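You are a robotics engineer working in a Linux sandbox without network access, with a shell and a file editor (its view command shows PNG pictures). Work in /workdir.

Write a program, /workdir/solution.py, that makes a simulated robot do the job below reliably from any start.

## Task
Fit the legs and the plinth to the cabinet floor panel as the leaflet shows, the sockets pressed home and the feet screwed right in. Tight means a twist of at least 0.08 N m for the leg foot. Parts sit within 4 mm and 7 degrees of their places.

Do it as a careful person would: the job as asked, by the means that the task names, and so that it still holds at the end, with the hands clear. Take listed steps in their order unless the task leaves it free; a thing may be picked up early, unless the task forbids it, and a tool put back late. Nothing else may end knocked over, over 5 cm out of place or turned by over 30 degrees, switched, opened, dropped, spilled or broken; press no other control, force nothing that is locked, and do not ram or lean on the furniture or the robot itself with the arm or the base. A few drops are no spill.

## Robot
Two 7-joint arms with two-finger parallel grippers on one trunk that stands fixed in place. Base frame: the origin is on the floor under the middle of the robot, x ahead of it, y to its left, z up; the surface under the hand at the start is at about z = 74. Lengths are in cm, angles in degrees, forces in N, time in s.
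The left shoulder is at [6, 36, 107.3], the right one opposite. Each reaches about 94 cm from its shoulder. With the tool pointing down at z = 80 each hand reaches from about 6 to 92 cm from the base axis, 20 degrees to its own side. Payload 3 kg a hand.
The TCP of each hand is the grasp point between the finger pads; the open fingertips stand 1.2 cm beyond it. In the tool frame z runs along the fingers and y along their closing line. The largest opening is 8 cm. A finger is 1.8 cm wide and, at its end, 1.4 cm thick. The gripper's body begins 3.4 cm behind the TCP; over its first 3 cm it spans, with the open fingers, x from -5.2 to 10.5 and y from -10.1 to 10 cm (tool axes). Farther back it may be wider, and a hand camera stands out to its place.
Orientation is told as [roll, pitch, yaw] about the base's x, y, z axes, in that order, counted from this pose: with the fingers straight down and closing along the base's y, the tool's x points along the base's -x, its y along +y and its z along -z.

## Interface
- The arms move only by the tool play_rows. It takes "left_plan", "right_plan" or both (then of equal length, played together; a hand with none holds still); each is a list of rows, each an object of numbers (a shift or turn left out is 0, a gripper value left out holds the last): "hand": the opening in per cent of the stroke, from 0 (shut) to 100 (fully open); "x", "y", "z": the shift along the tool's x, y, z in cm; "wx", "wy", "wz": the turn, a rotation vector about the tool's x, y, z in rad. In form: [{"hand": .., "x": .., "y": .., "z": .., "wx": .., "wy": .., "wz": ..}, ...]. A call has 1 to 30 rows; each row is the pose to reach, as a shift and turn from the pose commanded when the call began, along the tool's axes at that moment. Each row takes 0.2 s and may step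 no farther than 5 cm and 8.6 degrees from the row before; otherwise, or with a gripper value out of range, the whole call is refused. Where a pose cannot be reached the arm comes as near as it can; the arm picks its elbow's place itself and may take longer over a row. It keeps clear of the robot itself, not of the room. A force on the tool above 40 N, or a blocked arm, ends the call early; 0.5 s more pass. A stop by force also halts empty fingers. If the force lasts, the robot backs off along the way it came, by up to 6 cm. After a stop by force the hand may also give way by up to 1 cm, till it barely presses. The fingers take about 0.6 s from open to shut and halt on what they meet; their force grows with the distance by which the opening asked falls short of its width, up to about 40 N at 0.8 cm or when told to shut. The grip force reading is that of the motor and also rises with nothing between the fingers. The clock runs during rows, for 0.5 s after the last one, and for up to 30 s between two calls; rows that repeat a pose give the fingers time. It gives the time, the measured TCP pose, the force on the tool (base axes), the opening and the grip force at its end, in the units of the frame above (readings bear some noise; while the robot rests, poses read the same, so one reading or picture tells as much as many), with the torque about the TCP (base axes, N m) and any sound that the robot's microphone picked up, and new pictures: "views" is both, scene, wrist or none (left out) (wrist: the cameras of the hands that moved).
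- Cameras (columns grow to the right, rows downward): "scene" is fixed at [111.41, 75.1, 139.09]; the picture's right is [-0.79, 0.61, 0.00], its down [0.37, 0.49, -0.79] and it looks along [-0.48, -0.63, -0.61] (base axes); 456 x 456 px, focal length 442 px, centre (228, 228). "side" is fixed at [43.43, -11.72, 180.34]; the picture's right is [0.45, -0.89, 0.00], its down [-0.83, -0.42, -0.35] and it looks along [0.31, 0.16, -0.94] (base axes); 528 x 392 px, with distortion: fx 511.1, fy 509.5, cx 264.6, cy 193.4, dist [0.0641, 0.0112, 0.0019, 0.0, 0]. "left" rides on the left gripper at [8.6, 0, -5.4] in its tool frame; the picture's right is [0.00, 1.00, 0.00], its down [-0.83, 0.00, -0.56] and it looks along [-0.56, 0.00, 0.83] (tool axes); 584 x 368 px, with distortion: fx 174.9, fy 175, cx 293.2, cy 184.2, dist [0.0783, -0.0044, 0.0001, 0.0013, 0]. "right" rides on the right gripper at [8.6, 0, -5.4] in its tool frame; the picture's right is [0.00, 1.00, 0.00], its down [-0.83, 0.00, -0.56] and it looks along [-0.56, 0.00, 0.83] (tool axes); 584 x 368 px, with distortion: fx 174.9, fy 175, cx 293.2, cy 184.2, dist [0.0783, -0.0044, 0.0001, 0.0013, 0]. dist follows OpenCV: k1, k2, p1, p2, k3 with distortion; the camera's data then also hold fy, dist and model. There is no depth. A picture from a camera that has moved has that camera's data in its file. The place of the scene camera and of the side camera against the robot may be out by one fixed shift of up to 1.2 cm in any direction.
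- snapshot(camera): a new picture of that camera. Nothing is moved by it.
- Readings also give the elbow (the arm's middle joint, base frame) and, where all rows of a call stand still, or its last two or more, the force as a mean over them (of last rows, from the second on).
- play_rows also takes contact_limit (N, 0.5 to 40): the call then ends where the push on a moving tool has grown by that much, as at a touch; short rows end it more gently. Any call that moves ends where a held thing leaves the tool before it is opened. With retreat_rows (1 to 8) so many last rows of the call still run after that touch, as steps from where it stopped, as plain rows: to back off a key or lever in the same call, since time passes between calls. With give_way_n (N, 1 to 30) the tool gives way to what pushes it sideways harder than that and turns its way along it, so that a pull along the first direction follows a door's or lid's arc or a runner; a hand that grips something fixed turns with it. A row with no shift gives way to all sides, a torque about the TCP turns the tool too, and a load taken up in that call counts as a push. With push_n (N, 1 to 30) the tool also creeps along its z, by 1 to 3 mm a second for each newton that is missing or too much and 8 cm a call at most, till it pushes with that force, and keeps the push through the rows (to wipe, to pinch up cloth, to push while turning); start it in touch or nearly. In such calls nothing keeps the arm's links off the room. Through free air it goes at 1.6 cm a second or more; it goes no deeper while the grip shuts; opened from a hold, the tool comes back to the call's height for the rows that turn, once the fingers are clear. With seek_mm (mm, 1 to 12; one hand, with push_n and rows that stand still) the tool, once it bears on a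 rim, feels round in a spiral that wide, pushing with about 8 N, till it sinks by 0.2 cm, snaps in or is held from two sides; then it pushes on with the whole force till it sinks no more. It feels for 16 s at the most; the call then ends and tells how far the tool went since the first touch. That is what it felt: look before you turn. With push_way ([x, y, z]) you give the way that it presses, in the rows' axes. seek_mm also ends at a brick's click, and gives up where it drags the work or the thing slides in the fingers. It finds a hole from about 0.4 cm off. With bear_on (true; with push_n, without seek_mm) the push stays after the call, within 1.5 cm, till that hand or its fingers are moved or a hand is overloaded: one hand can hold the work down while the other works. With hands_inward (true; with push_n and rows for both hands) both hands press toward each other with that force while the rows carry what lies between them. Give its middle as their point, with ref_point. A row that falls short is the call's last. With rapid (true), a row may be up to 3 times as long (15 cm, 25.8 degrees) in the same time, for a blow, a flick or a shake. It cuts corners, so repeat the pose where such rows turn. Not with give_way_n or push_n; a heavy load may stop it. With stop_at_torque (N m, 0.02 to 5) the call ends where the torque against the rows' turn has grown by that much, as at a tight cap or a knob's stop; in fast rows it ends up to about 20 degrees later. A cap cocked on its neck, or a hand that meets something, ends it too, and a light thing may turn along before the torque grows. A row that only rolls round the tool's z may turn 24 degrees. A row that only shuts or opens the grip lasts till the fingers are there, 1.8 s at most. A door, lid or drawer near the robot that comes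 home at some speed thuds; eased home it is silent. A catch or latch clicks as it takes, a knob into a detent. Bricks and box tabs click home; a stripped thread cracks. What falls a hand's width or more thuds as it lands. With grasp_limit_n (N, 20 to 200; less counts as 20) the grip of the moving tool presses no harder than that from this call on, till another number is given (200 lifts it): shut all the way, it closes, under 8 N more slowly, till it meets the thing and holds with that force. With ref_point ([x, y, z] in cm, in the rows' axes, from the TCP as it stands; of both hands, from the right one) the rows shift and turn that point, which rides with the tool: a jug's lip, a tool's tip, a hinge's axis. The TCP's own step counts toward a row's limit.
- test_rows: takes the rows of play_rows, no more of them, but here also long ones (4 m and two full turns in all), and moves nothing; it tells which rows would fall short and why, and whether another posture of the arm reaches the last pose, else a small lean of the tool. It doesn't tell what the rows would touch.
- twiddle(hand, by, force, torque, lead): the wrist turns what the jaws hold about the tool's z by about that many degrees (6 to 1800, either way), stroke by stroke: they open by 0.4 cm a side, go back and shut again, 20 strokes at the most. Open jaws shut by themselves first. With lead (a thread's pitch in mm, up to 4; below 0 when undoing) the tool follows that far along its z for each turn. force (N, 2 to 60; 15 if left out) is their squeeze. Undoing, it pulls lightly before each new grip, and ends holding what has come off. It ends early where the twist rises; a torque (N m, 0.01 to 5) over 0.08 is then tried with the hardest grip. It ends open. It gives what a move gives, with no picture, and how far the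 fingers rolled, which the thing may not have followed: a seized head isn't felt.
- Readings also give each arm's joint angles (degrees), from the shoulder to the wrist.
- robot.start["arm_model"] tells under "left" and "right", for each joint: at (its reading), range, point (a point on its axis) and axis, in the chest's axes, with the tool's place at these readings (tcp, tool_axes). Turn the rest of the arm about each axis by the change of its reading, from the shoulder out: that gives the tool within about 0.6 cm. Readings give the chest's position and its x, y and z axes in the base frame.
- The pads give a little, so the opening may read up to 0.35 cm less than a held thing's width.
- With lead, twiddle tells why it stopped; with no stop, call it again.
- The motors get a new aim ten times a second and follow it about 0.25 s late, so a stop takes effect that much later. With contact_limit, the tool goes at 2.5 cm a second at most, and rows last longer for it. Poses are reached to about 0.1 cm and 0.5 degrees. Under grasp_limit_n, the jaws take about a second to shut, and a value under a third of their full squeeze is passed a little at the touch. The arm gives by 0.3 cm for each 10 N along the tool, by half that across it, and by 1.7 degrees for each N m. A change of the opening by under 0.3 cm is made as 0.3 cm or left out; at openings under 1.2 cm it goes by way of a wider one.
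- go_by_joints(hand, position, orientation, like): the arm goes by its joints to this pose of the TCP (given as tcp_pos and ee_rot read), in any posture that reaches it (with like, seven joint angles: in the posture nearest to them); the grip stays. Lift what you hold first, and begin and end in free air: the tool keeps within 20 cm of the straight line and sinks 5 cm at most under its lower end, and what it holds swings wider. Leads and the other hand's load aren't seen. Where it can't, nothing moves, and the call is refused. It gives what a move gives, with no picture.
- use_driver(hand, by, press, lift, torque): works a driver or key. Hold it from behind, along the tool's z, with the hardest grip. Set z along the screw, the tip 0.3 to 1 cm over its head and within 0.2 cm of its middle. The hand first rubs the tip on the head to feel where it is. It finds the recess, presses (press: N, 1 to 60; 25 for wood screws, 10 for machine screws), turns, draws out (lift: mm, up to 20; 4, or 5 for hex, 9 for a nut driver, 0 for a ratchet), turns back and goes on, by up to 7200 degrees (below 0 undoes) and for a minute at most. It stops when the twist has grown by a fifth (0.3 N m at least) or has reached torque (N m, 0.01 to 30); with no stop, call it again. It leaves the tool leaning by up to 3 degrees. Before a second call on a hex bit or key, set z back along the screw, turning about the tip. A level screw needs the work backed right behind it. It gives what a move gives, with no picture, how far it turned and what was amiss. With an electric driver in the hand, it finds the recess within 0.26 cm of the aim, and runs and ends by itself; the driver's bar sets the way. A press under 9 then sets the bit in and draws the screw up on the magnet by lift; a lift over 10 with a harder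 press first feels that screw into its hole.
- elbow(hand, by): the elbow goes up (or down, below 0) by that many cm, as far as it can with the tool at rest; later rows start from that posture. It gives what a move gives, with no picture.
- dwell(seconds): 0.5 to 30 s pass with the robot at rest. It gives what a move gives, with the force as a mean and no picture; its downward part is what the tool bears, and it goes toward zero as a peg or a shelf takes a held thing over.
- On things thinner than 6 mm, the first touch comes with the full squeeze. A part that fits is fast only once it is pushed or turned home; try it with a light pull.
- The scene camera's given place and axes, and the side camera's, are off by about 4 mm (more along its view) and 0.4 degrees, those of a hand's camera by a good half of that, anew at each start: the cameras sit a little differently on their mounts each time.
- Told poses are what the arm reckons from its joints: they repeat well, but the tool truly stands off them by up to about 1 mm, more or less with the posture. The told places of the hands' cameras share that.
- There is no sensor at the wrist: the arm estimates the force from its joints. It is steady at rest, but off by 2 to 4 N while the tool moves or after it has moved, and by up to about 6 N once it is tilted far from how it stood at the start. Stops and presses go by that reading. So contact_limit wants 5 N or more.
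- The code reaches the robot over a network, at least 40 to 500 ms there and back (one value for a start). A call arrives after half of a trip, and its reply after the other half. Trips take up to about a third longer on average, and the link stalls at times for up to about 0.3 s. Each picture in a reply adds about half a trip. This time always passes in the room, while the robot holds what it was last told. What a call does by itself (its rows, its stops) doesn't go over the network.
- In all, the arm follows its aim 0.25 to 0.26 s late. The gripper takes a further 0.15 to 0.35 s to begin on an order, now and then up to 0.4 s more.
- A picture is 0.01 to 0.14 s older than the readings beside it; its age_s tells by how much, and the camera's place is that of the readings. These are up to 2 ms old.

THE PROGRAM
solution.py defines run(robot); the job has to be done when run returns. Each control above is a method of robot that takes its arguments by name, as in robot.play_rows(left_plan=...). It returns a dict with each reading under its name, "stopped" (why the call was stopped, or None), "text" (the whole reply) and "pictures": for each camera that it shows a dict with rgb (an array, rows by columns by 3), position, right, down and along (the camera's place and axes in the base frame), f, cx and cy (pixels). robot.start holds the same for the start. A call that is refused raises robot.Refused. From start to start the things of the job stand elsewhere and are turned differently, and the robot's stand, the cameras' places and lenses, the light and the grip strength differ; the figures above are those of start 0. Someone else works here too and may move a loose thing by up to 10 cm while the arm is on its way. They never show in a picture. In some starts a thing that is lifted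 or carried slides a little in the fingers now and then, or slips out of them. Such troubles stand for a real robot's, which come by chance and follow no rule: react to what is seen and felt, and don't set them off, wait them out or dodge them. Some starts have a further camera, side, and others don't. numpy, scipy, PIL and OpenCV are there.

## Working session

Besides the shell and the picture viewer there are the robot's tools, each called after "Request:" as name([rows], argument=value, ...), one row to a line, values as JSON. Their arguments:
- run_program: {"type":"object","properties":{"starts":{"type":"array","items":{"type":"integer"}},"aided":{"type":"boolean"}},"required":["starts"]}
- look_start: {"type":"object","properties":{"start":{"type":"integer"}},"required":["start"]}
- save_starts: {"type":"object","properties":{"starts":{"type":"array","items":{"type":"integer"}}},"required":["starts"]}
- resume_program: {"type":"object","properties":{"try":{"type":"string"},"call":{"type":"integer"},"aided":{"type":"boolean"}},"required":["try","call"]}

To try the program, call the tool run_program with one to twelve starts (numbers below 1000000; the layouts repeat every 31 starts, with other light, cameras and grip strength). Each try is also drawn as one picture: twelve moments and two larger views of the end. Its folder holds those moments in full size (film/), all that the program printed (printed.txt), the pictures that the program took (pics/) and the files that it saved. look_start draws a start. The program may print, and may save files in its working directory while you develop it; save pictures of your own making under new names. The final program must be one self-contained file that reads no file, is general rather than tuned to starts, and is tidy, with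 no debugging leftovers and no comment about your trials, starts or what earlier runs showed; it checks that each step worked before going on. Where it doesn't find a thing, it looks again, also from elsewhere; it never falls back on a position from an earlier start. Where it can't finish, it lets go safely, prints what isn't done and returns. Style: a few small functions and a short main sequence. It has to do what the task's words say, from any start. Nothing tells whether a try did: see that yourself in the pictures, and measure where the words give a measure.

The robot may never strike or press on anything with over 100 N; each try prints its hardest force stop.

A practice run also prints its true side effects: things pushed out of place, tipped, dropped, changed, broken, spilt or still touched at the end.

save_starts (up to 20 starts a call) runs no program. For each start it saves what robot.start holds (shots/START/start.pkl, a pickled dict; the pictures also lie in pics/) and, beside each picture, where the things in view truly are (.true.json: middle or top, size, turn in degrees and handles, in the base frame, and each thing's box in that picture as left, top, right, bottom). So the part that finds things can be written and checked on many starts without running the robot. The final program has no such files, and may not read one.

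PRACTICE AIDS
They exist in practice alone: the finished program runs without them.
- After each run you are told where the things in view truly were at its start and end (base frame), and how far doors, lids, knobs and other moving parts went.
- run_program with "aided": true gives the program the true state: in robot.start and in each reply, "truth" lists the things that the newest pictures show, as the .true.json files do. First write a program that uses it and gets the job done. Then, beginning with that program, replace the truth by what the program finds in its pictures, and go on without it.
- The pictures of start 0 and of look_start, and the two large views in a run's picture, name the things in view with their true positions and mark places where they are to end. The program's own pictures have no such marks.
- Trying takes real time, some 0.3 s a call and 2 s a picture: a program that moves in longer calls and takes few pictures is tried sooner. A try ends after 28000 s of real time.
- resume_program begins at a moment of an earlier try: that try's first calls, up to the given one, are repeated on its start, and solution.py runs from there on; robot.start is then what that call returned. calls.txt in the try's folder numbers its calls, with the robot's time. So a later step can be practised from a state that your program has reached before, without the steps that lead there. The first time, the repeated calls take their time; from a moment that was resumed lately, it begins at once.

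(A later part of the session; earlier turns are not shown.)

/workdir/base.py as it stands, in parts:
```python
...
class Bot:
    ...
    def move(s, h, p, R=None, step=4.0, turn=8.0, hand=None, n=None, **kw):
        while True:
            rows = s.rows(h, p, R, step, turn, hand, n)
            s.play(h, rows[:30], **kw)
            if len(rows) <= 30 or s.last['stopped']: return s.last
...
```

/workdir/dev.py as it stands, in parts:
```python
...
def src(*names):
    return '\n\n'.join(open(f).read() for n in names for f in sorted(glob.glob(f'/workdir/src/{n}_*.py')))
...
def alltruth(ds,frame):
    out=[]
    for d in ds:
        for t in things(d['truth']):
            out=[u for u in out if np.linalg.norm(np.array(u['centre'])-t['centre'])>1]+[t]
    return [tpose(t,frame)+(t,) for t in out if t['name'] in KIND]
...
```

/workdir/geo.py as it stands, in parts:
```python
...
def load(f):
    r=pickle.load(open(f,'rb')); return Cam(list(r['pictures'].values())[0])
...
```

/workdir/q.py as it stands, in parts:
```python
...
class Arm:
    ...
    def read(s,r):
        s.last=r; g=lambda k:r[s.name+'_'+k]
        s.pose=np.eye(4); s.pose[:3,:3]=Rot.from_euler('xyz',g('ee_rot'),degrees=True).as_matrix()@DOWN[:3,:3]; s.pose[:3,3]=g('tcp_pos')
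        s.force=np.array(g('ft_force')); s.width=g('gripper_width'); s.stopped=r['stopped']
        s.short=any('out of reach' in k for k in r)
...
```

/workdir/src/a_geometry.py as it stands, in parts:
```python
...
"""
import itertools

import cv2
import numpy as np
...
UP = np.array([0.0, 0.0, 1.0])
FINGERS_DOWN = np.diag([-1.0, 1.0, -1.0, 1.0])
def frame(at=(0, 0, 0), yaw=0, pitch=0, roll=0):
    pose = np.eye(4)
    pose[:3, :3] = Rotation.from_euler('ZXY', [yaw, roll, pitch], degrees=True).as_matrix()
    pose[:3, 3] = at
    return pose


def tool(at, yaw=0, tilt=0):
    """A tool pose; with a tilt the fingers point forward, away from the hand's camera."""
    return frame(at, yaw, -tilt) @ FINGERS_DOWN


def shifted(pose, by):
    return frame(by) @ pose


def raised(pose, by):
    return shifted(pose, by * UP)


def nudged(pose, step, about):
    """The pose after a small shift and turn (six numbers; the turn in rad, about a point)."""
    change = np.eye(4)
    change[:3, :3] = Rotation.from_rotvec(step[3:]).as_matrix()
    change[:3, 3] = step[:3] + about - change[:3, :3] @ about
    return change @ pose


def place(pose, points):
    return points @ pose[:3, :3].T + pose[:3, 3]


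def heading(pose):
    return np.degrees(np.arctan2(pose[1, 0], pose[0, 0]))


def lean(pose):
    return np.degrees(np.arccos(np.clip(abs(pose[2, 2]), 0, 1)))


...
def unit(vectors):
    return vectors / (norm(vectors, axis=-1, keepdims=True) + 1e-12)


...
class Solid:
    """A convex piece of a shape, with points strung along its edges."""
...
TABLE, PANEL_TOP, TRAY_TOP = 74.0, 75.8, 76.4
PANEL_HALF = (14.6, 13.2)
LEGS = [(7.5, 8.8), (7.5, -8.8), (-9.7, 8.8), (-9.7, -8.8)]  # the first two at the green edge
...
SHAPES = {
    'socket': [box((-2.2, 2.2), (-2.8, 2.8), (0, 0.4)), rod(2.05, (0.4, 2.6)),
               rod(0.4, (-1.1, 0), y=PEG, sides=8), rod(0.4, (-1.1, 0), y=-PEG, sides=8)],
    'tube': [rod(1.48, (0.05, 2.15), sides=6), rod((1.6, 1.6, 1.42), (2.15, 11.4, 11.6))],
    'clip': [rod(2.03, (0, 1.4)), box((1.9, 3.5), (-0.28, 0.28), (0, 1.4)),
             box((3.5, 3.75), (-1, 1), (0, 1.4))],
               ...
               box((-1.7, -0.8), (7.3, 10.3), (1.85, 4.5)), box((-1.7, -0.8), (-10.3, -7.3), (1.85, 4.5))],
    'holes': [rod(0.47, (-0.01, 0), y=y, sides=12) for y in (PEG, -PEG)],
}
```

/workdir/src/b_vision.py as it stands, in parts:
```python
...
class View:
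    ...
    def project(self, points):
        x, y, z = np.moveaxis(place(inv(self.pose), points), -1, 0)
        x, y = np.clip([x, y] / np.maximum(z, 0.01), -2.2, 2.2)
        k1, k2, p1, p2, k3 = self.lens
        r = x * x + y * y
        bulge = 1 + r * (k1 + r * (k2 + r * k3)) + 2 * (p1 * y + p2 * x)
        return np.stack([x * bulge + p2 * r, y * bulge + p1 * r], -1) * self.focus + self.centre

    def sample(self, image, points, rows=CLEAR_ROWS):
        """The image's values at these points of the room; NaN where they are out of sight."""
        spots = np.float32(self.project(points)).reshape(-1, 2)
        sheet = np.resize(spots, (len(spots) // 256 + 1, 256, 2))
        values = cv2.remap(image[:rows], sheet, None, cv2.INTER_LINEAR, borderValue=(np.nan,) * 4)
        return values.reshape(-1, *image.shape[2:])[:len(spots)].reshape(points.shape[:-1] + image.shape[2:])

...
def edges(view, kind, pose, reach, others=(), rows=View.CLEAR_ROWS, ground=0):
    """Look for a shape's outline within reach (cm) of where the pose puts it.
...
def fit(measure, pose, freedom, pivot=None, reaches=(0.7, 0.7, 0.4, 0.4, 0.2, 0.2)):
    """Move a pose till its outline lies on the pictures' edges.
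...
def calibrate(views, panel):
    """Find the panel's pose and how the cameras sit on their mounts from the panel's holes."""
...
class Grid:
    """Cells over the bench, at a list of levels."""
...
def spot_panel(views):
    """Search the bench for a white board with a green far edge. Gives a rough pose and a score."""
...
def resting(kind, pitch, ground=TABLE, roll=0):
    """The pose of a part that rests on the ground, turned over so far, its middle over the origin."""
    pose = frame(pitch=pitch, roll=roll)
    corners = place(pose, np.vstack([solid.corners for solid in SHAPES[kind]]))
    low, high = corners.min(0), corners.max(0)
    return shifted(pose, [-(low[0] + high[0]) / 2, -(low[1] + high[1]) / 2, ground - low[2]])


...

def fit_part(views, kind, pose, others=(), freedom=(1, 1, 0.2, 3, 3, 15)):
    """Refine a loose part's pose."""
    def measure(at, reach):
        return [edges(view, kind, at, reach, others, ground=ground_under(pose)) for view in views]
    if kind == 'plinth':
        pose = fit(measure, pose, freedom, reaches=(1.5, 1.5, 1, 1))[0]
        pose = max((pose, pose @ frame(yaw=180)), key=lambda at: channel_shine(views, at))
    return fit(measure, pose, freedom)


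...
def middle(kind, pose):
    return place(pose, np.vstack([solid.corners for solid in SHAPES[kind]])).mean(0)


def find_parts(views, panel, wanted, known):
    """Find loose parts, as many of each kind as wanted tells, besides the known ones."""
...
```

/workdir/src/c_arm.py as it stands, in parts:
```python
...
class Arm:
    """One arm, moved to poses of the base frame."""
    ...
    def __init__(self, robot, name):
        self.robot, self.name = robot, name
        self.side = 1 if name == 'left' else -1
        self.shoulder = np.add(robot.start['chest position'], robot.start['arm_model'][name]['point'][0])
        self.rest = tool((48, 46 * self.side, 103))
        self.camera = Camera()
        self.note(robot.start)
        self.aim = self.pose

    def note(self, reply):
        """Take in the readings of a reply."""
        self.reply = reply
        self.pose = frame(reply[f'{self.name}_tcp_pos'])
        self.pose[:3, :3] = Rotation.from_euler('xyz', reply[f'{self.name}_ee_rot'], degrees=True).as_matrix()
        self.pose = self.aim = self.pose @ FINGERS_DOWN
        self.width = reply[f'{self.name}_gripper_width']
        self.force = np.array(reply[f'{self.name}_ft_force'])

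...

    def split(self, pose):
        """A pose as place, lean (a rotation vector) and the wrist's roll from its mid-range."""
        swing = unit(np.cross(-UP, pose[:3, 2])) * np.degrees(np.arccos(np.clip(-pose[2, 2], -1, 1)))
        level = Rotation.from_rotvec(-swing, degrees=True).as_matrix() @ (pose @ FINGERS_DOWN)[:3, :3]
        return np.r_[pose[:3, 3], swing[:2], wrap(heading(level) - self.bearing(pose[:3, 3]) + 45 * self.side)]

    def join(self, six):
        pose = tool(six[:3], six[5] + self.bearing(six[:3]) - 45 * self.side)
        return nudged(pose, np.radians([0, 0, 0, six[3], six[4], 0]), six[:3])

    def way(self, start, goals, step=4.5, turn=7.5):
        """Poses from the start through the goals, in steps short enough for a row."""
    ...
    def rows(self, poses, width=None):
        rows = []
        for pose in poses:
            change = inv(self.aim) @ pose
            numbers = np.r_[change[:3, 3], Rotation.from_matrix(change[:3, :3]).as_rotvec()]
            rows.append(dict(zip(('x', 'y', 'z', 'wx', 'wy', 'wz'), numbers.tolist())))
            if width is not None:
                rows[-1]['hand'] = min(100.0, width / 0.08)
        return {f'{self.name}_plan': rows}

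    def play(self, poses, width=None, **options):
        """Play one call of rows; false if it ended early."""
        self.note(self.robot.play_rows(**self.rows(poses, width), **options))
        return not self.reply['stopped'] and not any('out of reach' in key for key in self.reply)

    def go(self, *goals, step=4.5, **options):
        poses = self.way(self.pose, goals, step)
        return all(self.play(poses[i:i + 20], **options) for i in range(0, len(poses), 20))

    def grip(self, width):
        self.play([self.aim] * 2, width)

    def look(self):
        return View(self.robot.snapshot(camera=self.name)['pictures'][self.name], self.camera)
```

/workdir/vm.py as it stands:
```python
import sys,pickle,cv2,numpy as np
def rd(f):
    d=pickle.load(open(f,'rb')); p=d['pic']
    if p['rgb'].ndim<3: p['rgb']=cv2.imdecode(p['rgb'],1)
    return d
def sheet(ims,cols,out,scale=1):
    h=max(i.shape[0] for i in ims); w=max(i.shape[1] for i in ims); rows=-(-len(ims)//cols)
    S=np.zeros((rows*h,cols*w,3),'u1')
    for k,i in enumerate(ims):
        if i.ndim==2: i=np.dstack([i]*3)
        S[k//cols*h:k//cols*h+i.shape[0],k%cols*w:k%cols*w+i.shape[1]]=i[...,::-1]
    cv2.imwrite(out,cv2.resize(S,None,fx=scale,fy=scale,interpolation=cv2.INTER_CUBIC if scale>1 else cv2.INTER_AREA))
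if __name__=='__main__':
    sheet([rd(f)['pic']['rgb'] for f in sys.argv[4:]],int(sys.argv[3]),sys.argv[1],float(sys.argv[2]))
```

```bash
cd /workdir && python3 - <<'EOF'
s=open('src/a_geometry.py').read()
s=s.replace("import itertools\n","import itertools\nfrom collections import namedtuple\n")
s=s.replace("""    'holes': [""","""    'finger': [Solid([(x, y, z) for x in (-1, 1) for z, thick in ((1.3, 1.5), (-3.4, 3)) for y in (0, thick)])],
    'holes': [""")
s+='''
# count: how many there are; grip: the width between the jaws; tips: the fingertips' height on the
# part; period: the turn after which it fits again. Heights over the panel: entry, where it meets
# what takes it; release, where the hand lets go; home, where it ends.
Kind = namedtuple('Kind', 'count grip tips tilts period entry release home')
KINDS = {
    'socket': Kind(4, 4.15, 0.7, (0, 12, 25), 180, 1.1, 0, 0),
    'tube': Kind(4, 3.2, 7.75, (0, 12, 24, 36), 60, 2.6, 0.4, 0.4),
    'clip': Kind(2, 5.77, 0.25, (0, 8), 360, 12, 7.9, 2.6),
    'foot': Kind(4, 5.3, 2.2, (0, 14, 28, 40), 15, 12, 11.35, 9.85),
    'plinth': Kind(1, 1.6, 10.7, (0, 5), 360, 2.15, 0, 0),
}


def seat(kind, leg, height):
    """Where a part goes, in the panel's frame, at a height over the panel."""
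    return frame((LEGS[0][0] + 4.72, 0, height) if kind == 'plinth' else (*LEGS[leg], height))
'''
open('src/a_geometry.py','w').write(s)

s=open('src/b_vision.py').read()
s=s.replace("freedom=(1, 1, 0.2, 3, 3, 15)","freedom=(1, 1, 0.2, 0.3, 0.3, 15)")
open('src/b_vision.py','w').write(s)

s=open('src/c_arm.py').read()
s=s.replace("""        self.note(robot.start)
        self.aim = self.pose
""","""        self.load, self.held = None, None  # the part in the jaws, and its pose in the tool's frame
        self.note(robot.start)
""")
s=s.replace("self.pose = self.aim = self.pose @ FINGERS_DOWN","self.pose = self.pose @ FINGERS_DOWN").replace("inv(self.aim)","inv(self.pose)").replace("[self.aim] * 2","[self.pose] * 2")
s=s.replace('''    def split(self, pose):''','''    def leant(self, pose):
        """The pose, with the wrist leant back toward the shoulder if it is out of reach."""
        back = np.radians(2) * unit(np.cross(UP, self.shoulder - pose[:3, 3]))
        for _ in range(15):
            if self.slack(pose) < 0.3:
                pose = nudged(pose, np.r_[0, 0, 0, back], pose[:3, 3])
        return pose

    def split(self, pose):''')
s=s.replace('''    def grip(self, width):''','''    def lower(self, goal, force=8):
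        """Go down slowly till something is touched; gives how far short of the goal that was."""
        for _ in range(3):
            if self.go(goal, step=0.4, contact_limit=force) or self.force[2] > force / 2:
                break
        return self.pose[2, 3] - goal[2, 3]

    def press(self, force, poses=(), **options):
        """Bear straight down with a force, standing still or while going through the poses."""
        self.play(poses or [self.pose] * 5, push_n=force, push_way=(-self.pose[2, :3]).tolist(), **options)

    def grip(self, width):''')
s+='''
    def fingers(self):
        return [('finger', self.pose @ frame(yaw=yaw) @ frame((0, self.width / 2, 0))) for yaw in (0, 180)]


def hand_points(opening):
    """Points on the fingers, the gripper's body and the wrist, in the tool's frame."""
    fingers = [(x, side * (opening / 2 + out * (1.4 + 0.33 * (1.2 - z))), z) for x in (-0.9, 0, 0.9)
               for side in (1, -1) for out in (0, 0.5, 1) for z in (1.2, 0, -1.2, -2.4)]
    xs, ys = np.linspace(-5.2, 10.5, 12), np.linspace(-10.1, 10.1, 15)
    body = [(x, y, z) for x in xs for y in ys for z in (-3.4, -6.5, -10)
            if z == -3.4 or x in xs[[0, -1]] or y in ys[[0, -1]]]
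    wrist = [(7 * np.cos(a), 7 * np.sin(a), z) for a in np.arange(0, 6.2, 0.3) for z in (-14, -18, -22, -26)]
    return np.array(fingers + body + wrist)
'''
open('src/c_arm.py','w').write(s)
EOF
cat > src/d_bench.py <<'EOF'
# ---------------------------------------------------------------- the bench

class Upset(Exception):
    """A step did not go as it should."""


class Part:
    """A part: loose, with its pose in the base frame, or on a leg, with its pose on the panel."""

    def __init__(self, kind, pose):
        self.kind, self.pose, self.leg = kind, pose, None


class Bench:
    """The two arms and all that is known of the things before them."""
    MAP = Grid(0.3, [TRAY_TOP])

    def __init__(self, robot):
        self.arms = [Arm(robot, 'left'), Arm(robot, 'right')]
        self.panel = None
        self.parts = []
        self.ground = np.full(self.MAP.points.shape[:2], TRAY_TOP, np.float32)

    def where(self, part):
        return part.pose if part.leg is None else self.panel @ part.pose

    def fitted(self, kind, leg):
        return next((part for part in self.parts if (part.kind, part.leg) == (kind, leg)), None)

    def things(self, *without):
        """Kind and pose of the parts that are not in a hand."""
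        without += tuple(arm.load for arm in self.arms)
        return [(part.kind, self.where(part)) for part in self.parts if part not in without]

    def heights(self, margin, *without):
        """A map of the highest thing within a margin of each cell."""
        heights = self.ground.copy()
        things = [(solid.corners, pose) for kind, pose in self.things(*without) for solid in SHAPES[kind]]
        if self.panel is not None:
            things.append((np.array([(x, y, 0) for x in (1, -1) for y in (1, -1)]) * (*PANEL_HALF, 0), self.panel))
        for corners, pose in things:
            corners = place(pose, corners)
            outline = cv2.convexHull(np.int32((corners[:, 1::-1] - Grid.LOW[::-1]) / self.MAP.size * 16))
            heights = np.maximum(heights, cv2.fillConvexPoly(0 * heights, outline, corners[:, 2].max(), shift=4))
        size = 2 * round(margin / self.MAP.size) + 1
        return cv2.dilate(heights, cv2.getStructuringElement(cv2.MORPH_ELLIPSE, (size, size)))

    def clearance(self, heights, pose, points):
        """How far the points, held at the pose, stay above a map of heights."""
        points = place(pose, points)
        cells = np.clip(np.round((points[:, :2] - Grid.LOW) / self.MAP.size), 0, np.subtract(heights.shape, 1))
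        return (points[:, 2] - heights[tuple(cells.astype(int).T)]).min()

    def travel(self, arm, goal, width=None):
        """Take a hand and its load up, over all that is in the way, and down to the goal."""
        for other in self.arms:
            if other is not arm and norm((other.pose - other.rest)[:3, 3]) > 3 and arm.rest is not goal:
                self.travel(other, other.rest)
        points, heights = hand_points(8), self.heights(1.5)
        if arm.load:
            points = np.vstack([points, *(place(arm.held, solid.points) for solid in SHAPES[arm.load.kind])])
        level = max(pose[2, 3] - self.clearance(heights, pose, points) + 3 for pose in arm.way(arm.pose, [goal], 1.5))
        up, over = (arm.leant(raised(pose, max(level - pose[2, 3], 0))) for pose in (arm.pose, goal))
        if not (arm.go(up, over, width=width) and (level < goal[2, 3] or arm.go(goal, step=1.2))):
            raise Upset(f'the {arm.name} hand was stopped on its way')

    def look_from(self, arm, at, yaw):
        """Take a picture from a place, or from as near to it as the arm gets."""
        pose = tool(at, yaw)
        while arm.slack(pose) < 1:
            pose = shifted(pose, unit(arm.shoulder - pose[:3, 3]) * (1, 1, 0))
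        self.travel(arm, pose)
        return arm.look()

    def round_of_looks(self, arm, middle, height):
        """Four pictures of a place from four sides."""
        spots = ((0, -13, 60), (0, 2, 0), (2, 14, -65), (8, 2, -175))
        return [self.look_from(arm, (middle[0] + x, middle[1] + y * arm.side, height), yaw * arm.side)
                for x, y, yaw in spots]

    def find_panel(self):
        """Find the bare panel, and set up both hand cameras on its holes. Gives the pictures."""
        left = self.arms[0]
        views = []
        for x, y in ((70, 14), (76, 0), (70, 30), (62, 10)):
            views.append(self.look_from(left, (x, y, 106), 0))
            self.panel, score = spot_panel(views)
            if score > 0.75:
                break
        else:
            self.panel = None
            raise Upset('the panel was not found')
        for arm in self.arms:
            for x, y, z, yaw in ((-3, 2, 17, 70), (-3, 4, 20, 0), (-3, 7, 17, -75), (-6, 2, 17, -170)):
                views.append(self.look_from(arm, place(self.panel, np.array([x, y * arm.side, z])), yaw * arm.side))
        self.panel, quality = calibrate(views, spot_panel(views)[0])
        if quality < 0.6:
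            raise Upset("the panel's holes were not made out")
        return views

    def follow_panel(self, views, hiding=(), freedom=(0.5, 0.5, 0.01, 0, 0, 2)):
        """Refine the panel's pose by its holes and sockets; gives how well they were met."""
        def measure(panel, reach):
            standing = [(part.kind, panel @ part.pose) for part in self.parts if part.leg is not None]
            return [edges(view, 'socket' if self.fitted('socket', leg) else 'holes', at, reach,
                          [other for other in standing if norm(other[1] - at) > 0.1] + list(hiding), ground=PANEL_TOP)
                    for view in views for leg in range(4) for at in [panel @ seat('socket', leg, 0)]]
        panel, quality = fit(measure, self.panel, freedom)
        if quality > 0.5:
            self.panel = panel
        return quality

    def refind_panel(self, arm):
        """Find the panel again after it has moved. Gives the pictures."""
        views = []
        for x, y, yaw in ((-2, 2, 0), (2, 6, -75), (4, 0, -170), (0, -4, 70)):
            views.append(self.look_from(arm, self.panel[:3, 3] + (x, y * arm.side, 28), yaw * arm.side))
            panel, score = spot_panel(views)
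            if len(views) > 1 and score > 0.6:
                before, self.panel = self.panel, panel
                if self.follow_panel(views) > 0.6:
                    return views
                self.panel = before
        raise Upset('the panel was not found again')

    def survey(self, views):
        """Look over the bench on both sides of the panel and list the loose parts afresh."""
        for arm in self.arms:
            views = views + self.round_of_looks(arm, (72, self.panel[1, 3] + 32 * arm.side), 105)
        self.parts = [part for part in self.parts if part.leg is not None]
        wanted = {kind: KINDS[kind].count - sum(part.kind == kind for part in self.parts) for kind in KINDS}
        self.parts += [Part(*found) for found in find_parts(views, self.panel, wanted, self.things())]
        blue = np.array([view.sample(view.blue / (view.light + 0.4), self.MAP.points[..., 0, :]) for view in views])
        self.ground = np.float32(np.where((blue < -0.2).any(0) & ~(blue > 0.13).any(0), TRAY_TOP, TABLE))
        self.ground = cv2.morphologyEx(self.ground, cv2.MORPH_OPEN, np.ones((5, 5)))
EOF
cat > src/e_plan.py <<'EOF'
# ---------------------------------------------------------------- planning

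HOVER = 6  # height over a grip or an entry from which the hand takes a look
Move = namedtuple('Move', 'cost arm part grasp leg')


def grasps(kind):
    """The ways to hold a part: tool poses in its frame, by tilt and heading."""
    spec = KINDS[kind]
    yaws = {'clip': (90, -90), 'plinth': (90, -90), 'socket': range(0, 360, 30)}.get(kind, range(0, 360, 15))
    for tilt in sorted({sign * tilt for tilt in spec.tilts for sign in (1, -1)}):
        height = spec.tips + 1.2 * np.cos(np.radians(tilt)) + 0.9 * abs(np.sin(np.radians(tilt)))
        yield from (tool((0.86 if kind == 'clip' else 0, 0, height), yaw, tilt) for yaw in yaws)


def opening(kind):
    return KINDS[kind].grip + 1.4


def rater(bench, arm, kind, rise, *without):
    """A function that tells how awkward a pose of the hand is: inf if out of reach or obstructed."""
    points, near, far = hand_points(opening(kind)), bench.heights(0.3, *without), bench.heights(1.2, *without)

    def rate(pose):
        slack = min(arm.slack(pose), arm.slack(raised(pose, rise)))
        if slack < 0.1 or lean(pose) > 50 or pose[2, 2] > 0 or bench.clearance(near, pose, points) < 0.05:
            return np.inf
        roll = arm.split(pose)[5]
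        return (np.inf if abs(roll) > 152 else (lean(pose) / 20) ** 2 + ((roll - 45 * arm.side) / 150) ** 2
                + max(2.5 - slack, 0) + (bench.clearance(far, pose, points) < 0))
    return rate


def seat_rater(bench, arm, kind, leg, *without):
    """A function that gives, for a grasp, the cost and the turn of the best way onto a leg."""
    spec = KINDS[kind]
    below = [part for part in bench.parts if part.leg == leg and kind != 'plinth']
    rate = rater(bench, arm, kind, spec.entry - spec.release + HOVER, *without, *below)
    known = {}

    def best(grasp):
        options = []
        for turn in range(0, 360, spec.period):
            pose = bench.panel @ seat(kind, leg, spec.release) @ frame(yaw=turn) @ grasp
            key = tuple(np.round(pose[:3, :3].ravel(), 3))
            known[key] = known[key] if key in known else rate(pose)
            options.append((known[key], turn))
        return min(options)
    return best


def direct_move(bench, kind, leg, sources):
    """The easiest way for one arm to bring one of the sources to a leg."""
    moves = [Move(np.inf, None, None, None, leg)]
    for arm in bench.arms:
        at_seat = seat_rater(bench, arm, kind, leg)
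        options = [(grasp, at_seat(grasp)[0]) for grasp in grasps(kind)]
        for part in sources:
            below = [other for other in bench.parts if other.leg == part.leg and other.leg is not None]
            rate, pose = rater(bench, arm, kind, HOVER, part, *below), bench.where(part)
            moves += [Move(cost + rate(pose @ grasp), arm, part, grasp, leg) for grasp, cost in options if cost < np.inf]
    return min(moves, key=lambda move: move.cost)


def next_move(bench, kind, leg, later):
    """The next move toward filling a leg: straight there, or first onto a later leg for the other arm."""
    loose = [part for part in bench.parts if part.kind == kind and part.leg is None]
    waiting = [part for part in bench.parts if part.kind == kind and part.leg in later]
    relay = kind in ('tube', 'foot')
    best = direct_move(bench, kind, leg, loose + waiting * relay)
    for stop in later if relay and best.cost > 5 else ():
        if not bench.fitted(kind, stop):
            stand_in = Part(kind, seat(kind, stop, KINDS[kind].release))
            stand_in.leg = stop
            first = direct_move(bench, kind, stop, loose)
            cost = first.cost + direct_move(bench, kind, leg, [stand_in]).cost + 2
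            best = min(best, first._replace(cost=cost), key=lambda move: move.cost)
    if best.cost == np.inf:
        raise Upset(f'no {kind} was found that a hand can bring to its place')
    return best


def pull_needed(bench):
    """How far the panel has to come toward the robot for upright hands to reach all of the work."""
    spots = [seat('foot', leg, 21) for leg in range(4)] + [seat('plinth', 0, 20)]
    for pull in np.arange(0, 4.6, 0.25):
        poses = [bench.panel @ frame((-pull, 0, 0)) @ spot @ FINGERS_DOWN for spot in spots]
        if all(max(arm.slack(pose) for arm in bench.arms) > 2 for pose in poses):
            break
    return pull
EOF
cat > tp.py <<'EOF'
"""planning-only rehearsal on the saved layouts"""
from dev import *
import json
exec(src('a','b','c','d','e'))
class Fake:
    def __init__(s,st): s.start=st
ORDER={'socket':(2,3,0,1),'tube':(0,1,2,3),'clip':(1,0),'foot':(0,1,2,3),'plinth':(0,)}
for s in map(int,sys.argv[1:]) if len(sys.argv)>1 else range(31):
    b=Bench(Fake(pickle.load(open(f'shots/{s}/start.pkl','rb')))); t0=time.time()
    TT=alltruth([dict(truth=json.load(open(f))) for f in glob.glob(f'shots/{s}/pics/*.true.json')],frame)
    for k,P,t in TT:
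        if k=='panel': b.panel=P; b.panel[2,3]=75.8
        elif t['tilt']>20: b.parts.append(Part(k,frame([*t['centre'][:2],0],s*77)@resting('foot',55)))
        else:
            if k in('socket','clip'): P[2,3]=76.4
            if k=='foot' and P[2,3]>74.2: P[2,3]=74.4
            b.parts.append(Part(k,P))
    b.ground[:]=74
    out=[]
    try:
        for kind,legs in ORDER.items():
            out.append('|')
            for i,leg in enumerate(legs):
                while not b.fitted(kind,leg):
                    m=next_move(b,kind,leg,legs[i+1:]); G=b.where(m.part)@m.grasp
                    out.append(f"{m.arm.name[0]}{m.leg}:{lean(m.grasp):.0f}/{m.cost:.1f}")
                    m.part.leg=m.leg; m.part.pose=seat(kind,m.leg,KINDS[kind].home if kind!='foot' else 11.35)
                    if (kind,leg)==('socket',2): d=pull_needed(b); b.panel=b.panel@frame((-d,0,0)); out.append(f'pull{d}')
            if kind=='foot':
                for p in b.parts:
                    if p.kind=='foot': p.pose=seat(kind,p.leg,9.85)
    except Upset as e: out.append('FAIL '+kind)
    print(s,len(b.parts),' '.join(out),f'{time.time()-t0:.0f}s',flush=True)
EOF
timeout 560 python3 tp.py
```

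```text
0 15 | l2:0/0.0 pull2.0 l3:0/0.0 l0:12/1.4 l1:12/1.3 | r2:0/2.0 l0:0/0.0 r1:12/0.8 r2:12/0.7 r3:12/2.1 | l1:8/0.8 l0:8/1.2 | l0:14/1.0 r1:14/1.0 r2:0/0.0 r3:28/3.8 | l0:5/0.3 5s
1 15 | l2:0/0.0 pull4.5 l3:0/0.0 l0:0/0.5 l1:12/1.2 | r2:12/2.8 l0:0/0.0 r1:12/0.8 r2:12/2.1 r3:24/4.0 | l1:8/0.9 l0:8/1.1 | l0:0/0.0 r1:14/1.0 r2:14/1.0 r3:28/4.0 | l0:5/1.4 4s
2 15 | l2:0/0.0 pull4.5 l3:0/0.0 l0:0/0.6 l1:0/0.5 | r2:12/2.8 l0:0/0.0 r1:12/0.8 r2:12/0.8 r3:12/2.1 | l1:0/0.7 l0:0/0.8 | l0:14/1.0 r1:14/1.0 r2:0/0.0 r3:28/3.8 | l0:5/0.4 4s
3 15 | l2:0/0.0 pull4.5 l3:0/0.0 l0:0/0.6 l1:12/1.2 | r2:0/2.1 l0:0/0.0 r1:12/0.7 r2:12/0.8 r3:12/0.7 | l1:8/1.0 l0:0/0.8 | l0:0/0.3 r1:14/1.0 r2:0/0.0 r3:0/0.0 | l0:5/1.6 4s
4 15 | l2:0/0.0 pull4.5 l3:0/0.0 l0:0/0.6 l1:12/1.3 | r0:24/3.7 r1:0/0.1 r2:12/0.8 r3:12/1.4 | l1:8/0.9 FAIL clip 1s
5 15 | l2:0/0.0 pull4.0 l3:0/0.0 l0:0/0.6 l1:12/1.2 | r2:12/2.8 l0:0/0.0 r1:12/0.8 r2:12/1.1 r3:12/2.8 | l1:0/0.6 l0:0/0.7 | l0:0/0.0 r1:14/1.0 r2:14/1.0 r3:0/0.0 | l0:5/0.4 4s
6 15 | l2:0/0.0 pull4.5 l3:0/0.0 l0:0/0.5 l1:12/1.5 | r2:0/2.0 l0:0/0.0 r1:12/0.7 r2:12/0.7 r3:12/1.1 | l1:8/2.2 FAIL clip 3s
7 15 | l2:0/0.0 pull4.5 l3:0/0.0 l0:0/0.5 l1:0/0.6 | r0:24/4.8 r1:0/0.4 r2:0/0.7 r3:12/0.9 | l1:8/0.9 l0:0/0.8 | l0:0/0.7 r1:0/0.2 r2:0/0.0 r3:28/3.8 | l0:5/0.9 3s
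8 15 | l2:0/0.0 pull3.25 l3:0/0.1 l0:0/0.5 l1:12/1.1 | r0:24/3.0 r1:12/0.8 r2:12/0.8 r3:12/1.4 | l1:0/0.9 l0:0/0.7 | l0:14/1.0 r1:0/0.0 r2:0/0.0 r3:28/4.0 | l0:5/0.4 3s
9 15 | l2:0/0.0 pull4.5 l3:0/0.0 l0:0/0.6 l1:12/1.7 | r2:0/2.1 l0:0/0.0 r1:0/0.5 r2:12/0.8 r3:12/0.7 | l1:8/2.5 l0:8/1.1 | l0:14/1.0 r1:0/0.7 r2:0/0.0 r3:0/0.0 | FAIL plinth 5s
10 15 | l2:0/0.0 pull4.5 l3:0/0.0 l0:0/0.6 l1:12/1.2 | r2:0/2.1 l0:0/0.0 r1:0/0.5 r2:0/0.3 r3:12/0.8 | l1:8/0.8 l0:0/0.8 | l0:0/0.0 r1:0/1.0 r2:0/0.0 r3:28/3.9 | l0:5/1.2 5s
11 15 | l2:0/0.0 pull4.5 l3:0/0.0 l0:0/0.6 l1:12/1.7 | r0:24/4.9 r1:12/0.8 r2:12/0.8 r3:12/0.8 | l1:8/2.5 l0:0/0.8 | l0:14/1.0 r1:14/1.0 r2:0/0.0 r3:0/0.0 | l0:5/2.5 3s
12 15 | l2:0/0.0 pull4.5 l3:0/0.0 l0:0/0.6 l1:0/0.5 | r0:24/3.6 r1:0/0.1 r2:0/0.4 r3:12/0.7 | l1:8/0.8 l0:0/0.8 | l0:0/0.1 r1:0/0.0 r2:0/0.0 r3:28/3.8 | l0:5/0.7 3s
13 15 | l2:0/0.0 pull4.5 l3:0/0.0 l0:0/0.5 l1:0/0.4 | r3:0/2.1 l0:0/0.0 r1:12/0.8 r2:12/0.8 r3:12/2.8 | l1:0/0.7 l0:8/0.9 | l0:0/0.0 l1:14/1.0 r2:14/1.0 r3:0/0.0 | l0:5/1.6 5s
14 15 | l2:0/0.0 pull3.0 l3:0/0.0 l0:0/0.6 l1:0/0.5 | r0:24/4.1 r1:12/0.8 r2:12/0.8 r3:12/1.3 | l1:0/0.6 l0:0/0.8 | l0:14/1.0 r1:0/0.0 r2:0/0.0 r3:0/0.0 | l0:5/0.4 3s
15 15 | l2:0/0.0 pull4.5 l3:0/0.0 l0:0/0.6 l1:12/1.9 | r2:0/2.1 l0:0/0.0 r1:12/0.7 r2:12/0.8 r3:12/0.8 | l1:8/2.5 l0:0/0.9 | l0:0/0.3 r1:14/1.0 r2:0/0.0 r3:0/0.0 | FAIL plinth 5s
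16 15 | l2:0/0.0 pull4.5 l3:0/0.0 l0:0/0.5 l1:12/1.2 | r3:0/2.5 l0:0/0.0 r1:12/0.8 r2:12/0.8 r3:24/3.0 | l1:8/0.9 l0:0/0.7 | l0:0/0.0 r1:14/1.0 r2:14/1.1 r3:28/3.9 | l0:5/1.4 5s
17 15 | l2:0/0.0 pull4.5 l3:0/0.0 l0:12/1.4 l1:12/1.3 | r0:24/3.6 r1:12/0.8 r2:12/0.8 r3:12/1.5 | l1:8/0.8 FAIL clip 1s
18 15 | l2:0/0.0 pull4.5 l3:0/0.0 l0:0/0.6 l1:12/1.2 | r0:24/3.0 r1:0/0.1 r2:0/0.2 r3:12/0.9 | l1:8/1.7 FAIL clip 1s
19 15 | l2:0/0.0 pull4.5 l3:0/0.0 l0:0/0.6 l1:0/0.9 | r3:0/2.8 l0:0/0.0 r1:12/0.8 r2:12/0.8 r3:12/0.7 | l1:8/1.4 l0:0/0.6 | l0:14/1.0 r1:0/0.7 r2:14/1.0 r3:40/4.6 | FAIL plinth 5s
20 15 | l2:0/0.0 pull4.5 l3:0/0.0 l0:12/1.3 l1:0/1.1 | r2:0/2.1 l0:0/0.0 r1:12/0.8 r2:12/0.8 r3:12/0.7 | l1:8/0.8 FAIL clip 3s
21 15 | l2:0/0.0 pull4.5 l3:0/0.0 l0:0/0.6 l1:0/0.5 | r2:0/2.1 l0:0/0.0 r1:0/0.1 r2:0/0.0 r3:0/0.2 | l1:8/0.9 l0:0/0.7 | l0:14/1.0 r1:0/0.2 r2:0/0.0 r3:0/0.0 | l0:5/1.3 5s
22 15 | l2:0/0.0 pull4.5 l3:0/0.0 l0:0/0.6 l1:12/1.2 | r2:12/2.8 l0:0/0.0 r1:12/0.8 r2:12/0.8 r3:12/0.7 | l1:0/0.7 l0:0/0.8 | l0:14/1.0 r1:14/1.0 r2:0/0.0 r3:0/0.0 | l0:5/0.4 5s
23 15 | l2:0/0.0 pull4.5 l3:0/0.0 l0:12/1.2 l1:12/1.5 | r2:0/2.0 l0:0/0.0 r1:12/0.7 r2:12/0.8 r3:12/0.7 | l1:8/2.3 l0:0/0.8 | l0:14/1.0 r1:14/1.0 r2:0/0.0 r3:28/3.8 | l0:5/2.6 5s
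24 15 | l2:0/0.0 pull4.0 l3:0/0.1 l0:0/0.4 l1:0/0.4 | r3:0/2.1 l0:0/0.0 r1:12/0.8 r2:12/0.8 r3:12/1.0 | l1:0/0.7 l0:8/1.0 | l0:0/0.0 r1:14/1.0 r2:14/1.0 r3:0/0.0 | l0:5/0.4 5s
25 15 | l2:0/0.0 pull0.0 l3:0/0.0 l0:0/0.6 l1:0/0.5 | r3:12/2.8 l0:0/0.0 r1:24/2.9 r2:24/2.9 r3:24/4.1 | l1:0/0.6 l0:0/0.7 | l0:0/0.0 l1:14/1.0 r2:14/1.0 r3:0/0.0 | l0:5/0.4 5s
26 15 | l2:0/0.0 pull2.75 l3:0/0.0 l0:0/0.5 l1:12/1.1 | r3:12/2.8 l0:0/0.0 r1:24/3.0 r2:24/2.9 r3:24/3.7 | l1:0/0.7 l0:0/0.6 | l0:0/0.0 l1:0/0.0 l2:14/1.0 r3:0/0.0 | l0:5/0.5 5s
27 15 | l2:0/0.0 pull4.5 l3:0/0.0 l0:0/0.6 l1:0/0.9 | r0:24/3.0 r1:12/0.8 r2:12/0.8 r3:12/1.0 | l1:8/0.8 FAIL clip 1s
28 15 | l2:0/0.0 pull4.5 l3:0/0.1 l0:0/0.5 l1:12/1.8 | r2:0/2.0 l0:0/0.0 r1:12/0.7 r2:12/0.8 r3:12/1.5 | l1:8/2.6 l0:0/0.8 | l0:0/0.0 r1:14/1.0 r2:0/0.0 r3:28/3.8 | FAIL plinth 5s
29 15 | l2:0/0.0 pull3.75 l3:0/0.0 l0:12/1.4 l1:0/0.6 | r1:12/2.8 l0:0/0.0 r1:12/0.8 r2:12/1.7 r3:12/2.7 | l1:0/1.1 l0:0/1.8 | l0:0/0.0 r1:14/1.0 r2:14/1.0 r3:0/0.0 | l0:5/0.6 5s
30 15 | l2:0/0.0 pull2.5 l3:0/0.0 l0:0/0.6 l1:0/0.6 | r0:24/4.9 r1:0/0.1 r2:12/0.8 r3:12/0.7 | l1:8/0.8 l0:0/0.9 | l0:0/0.3 r1:0/0.1 r2:0/0.0 r3:0/0.0 | l0:5/0.3 3s
```

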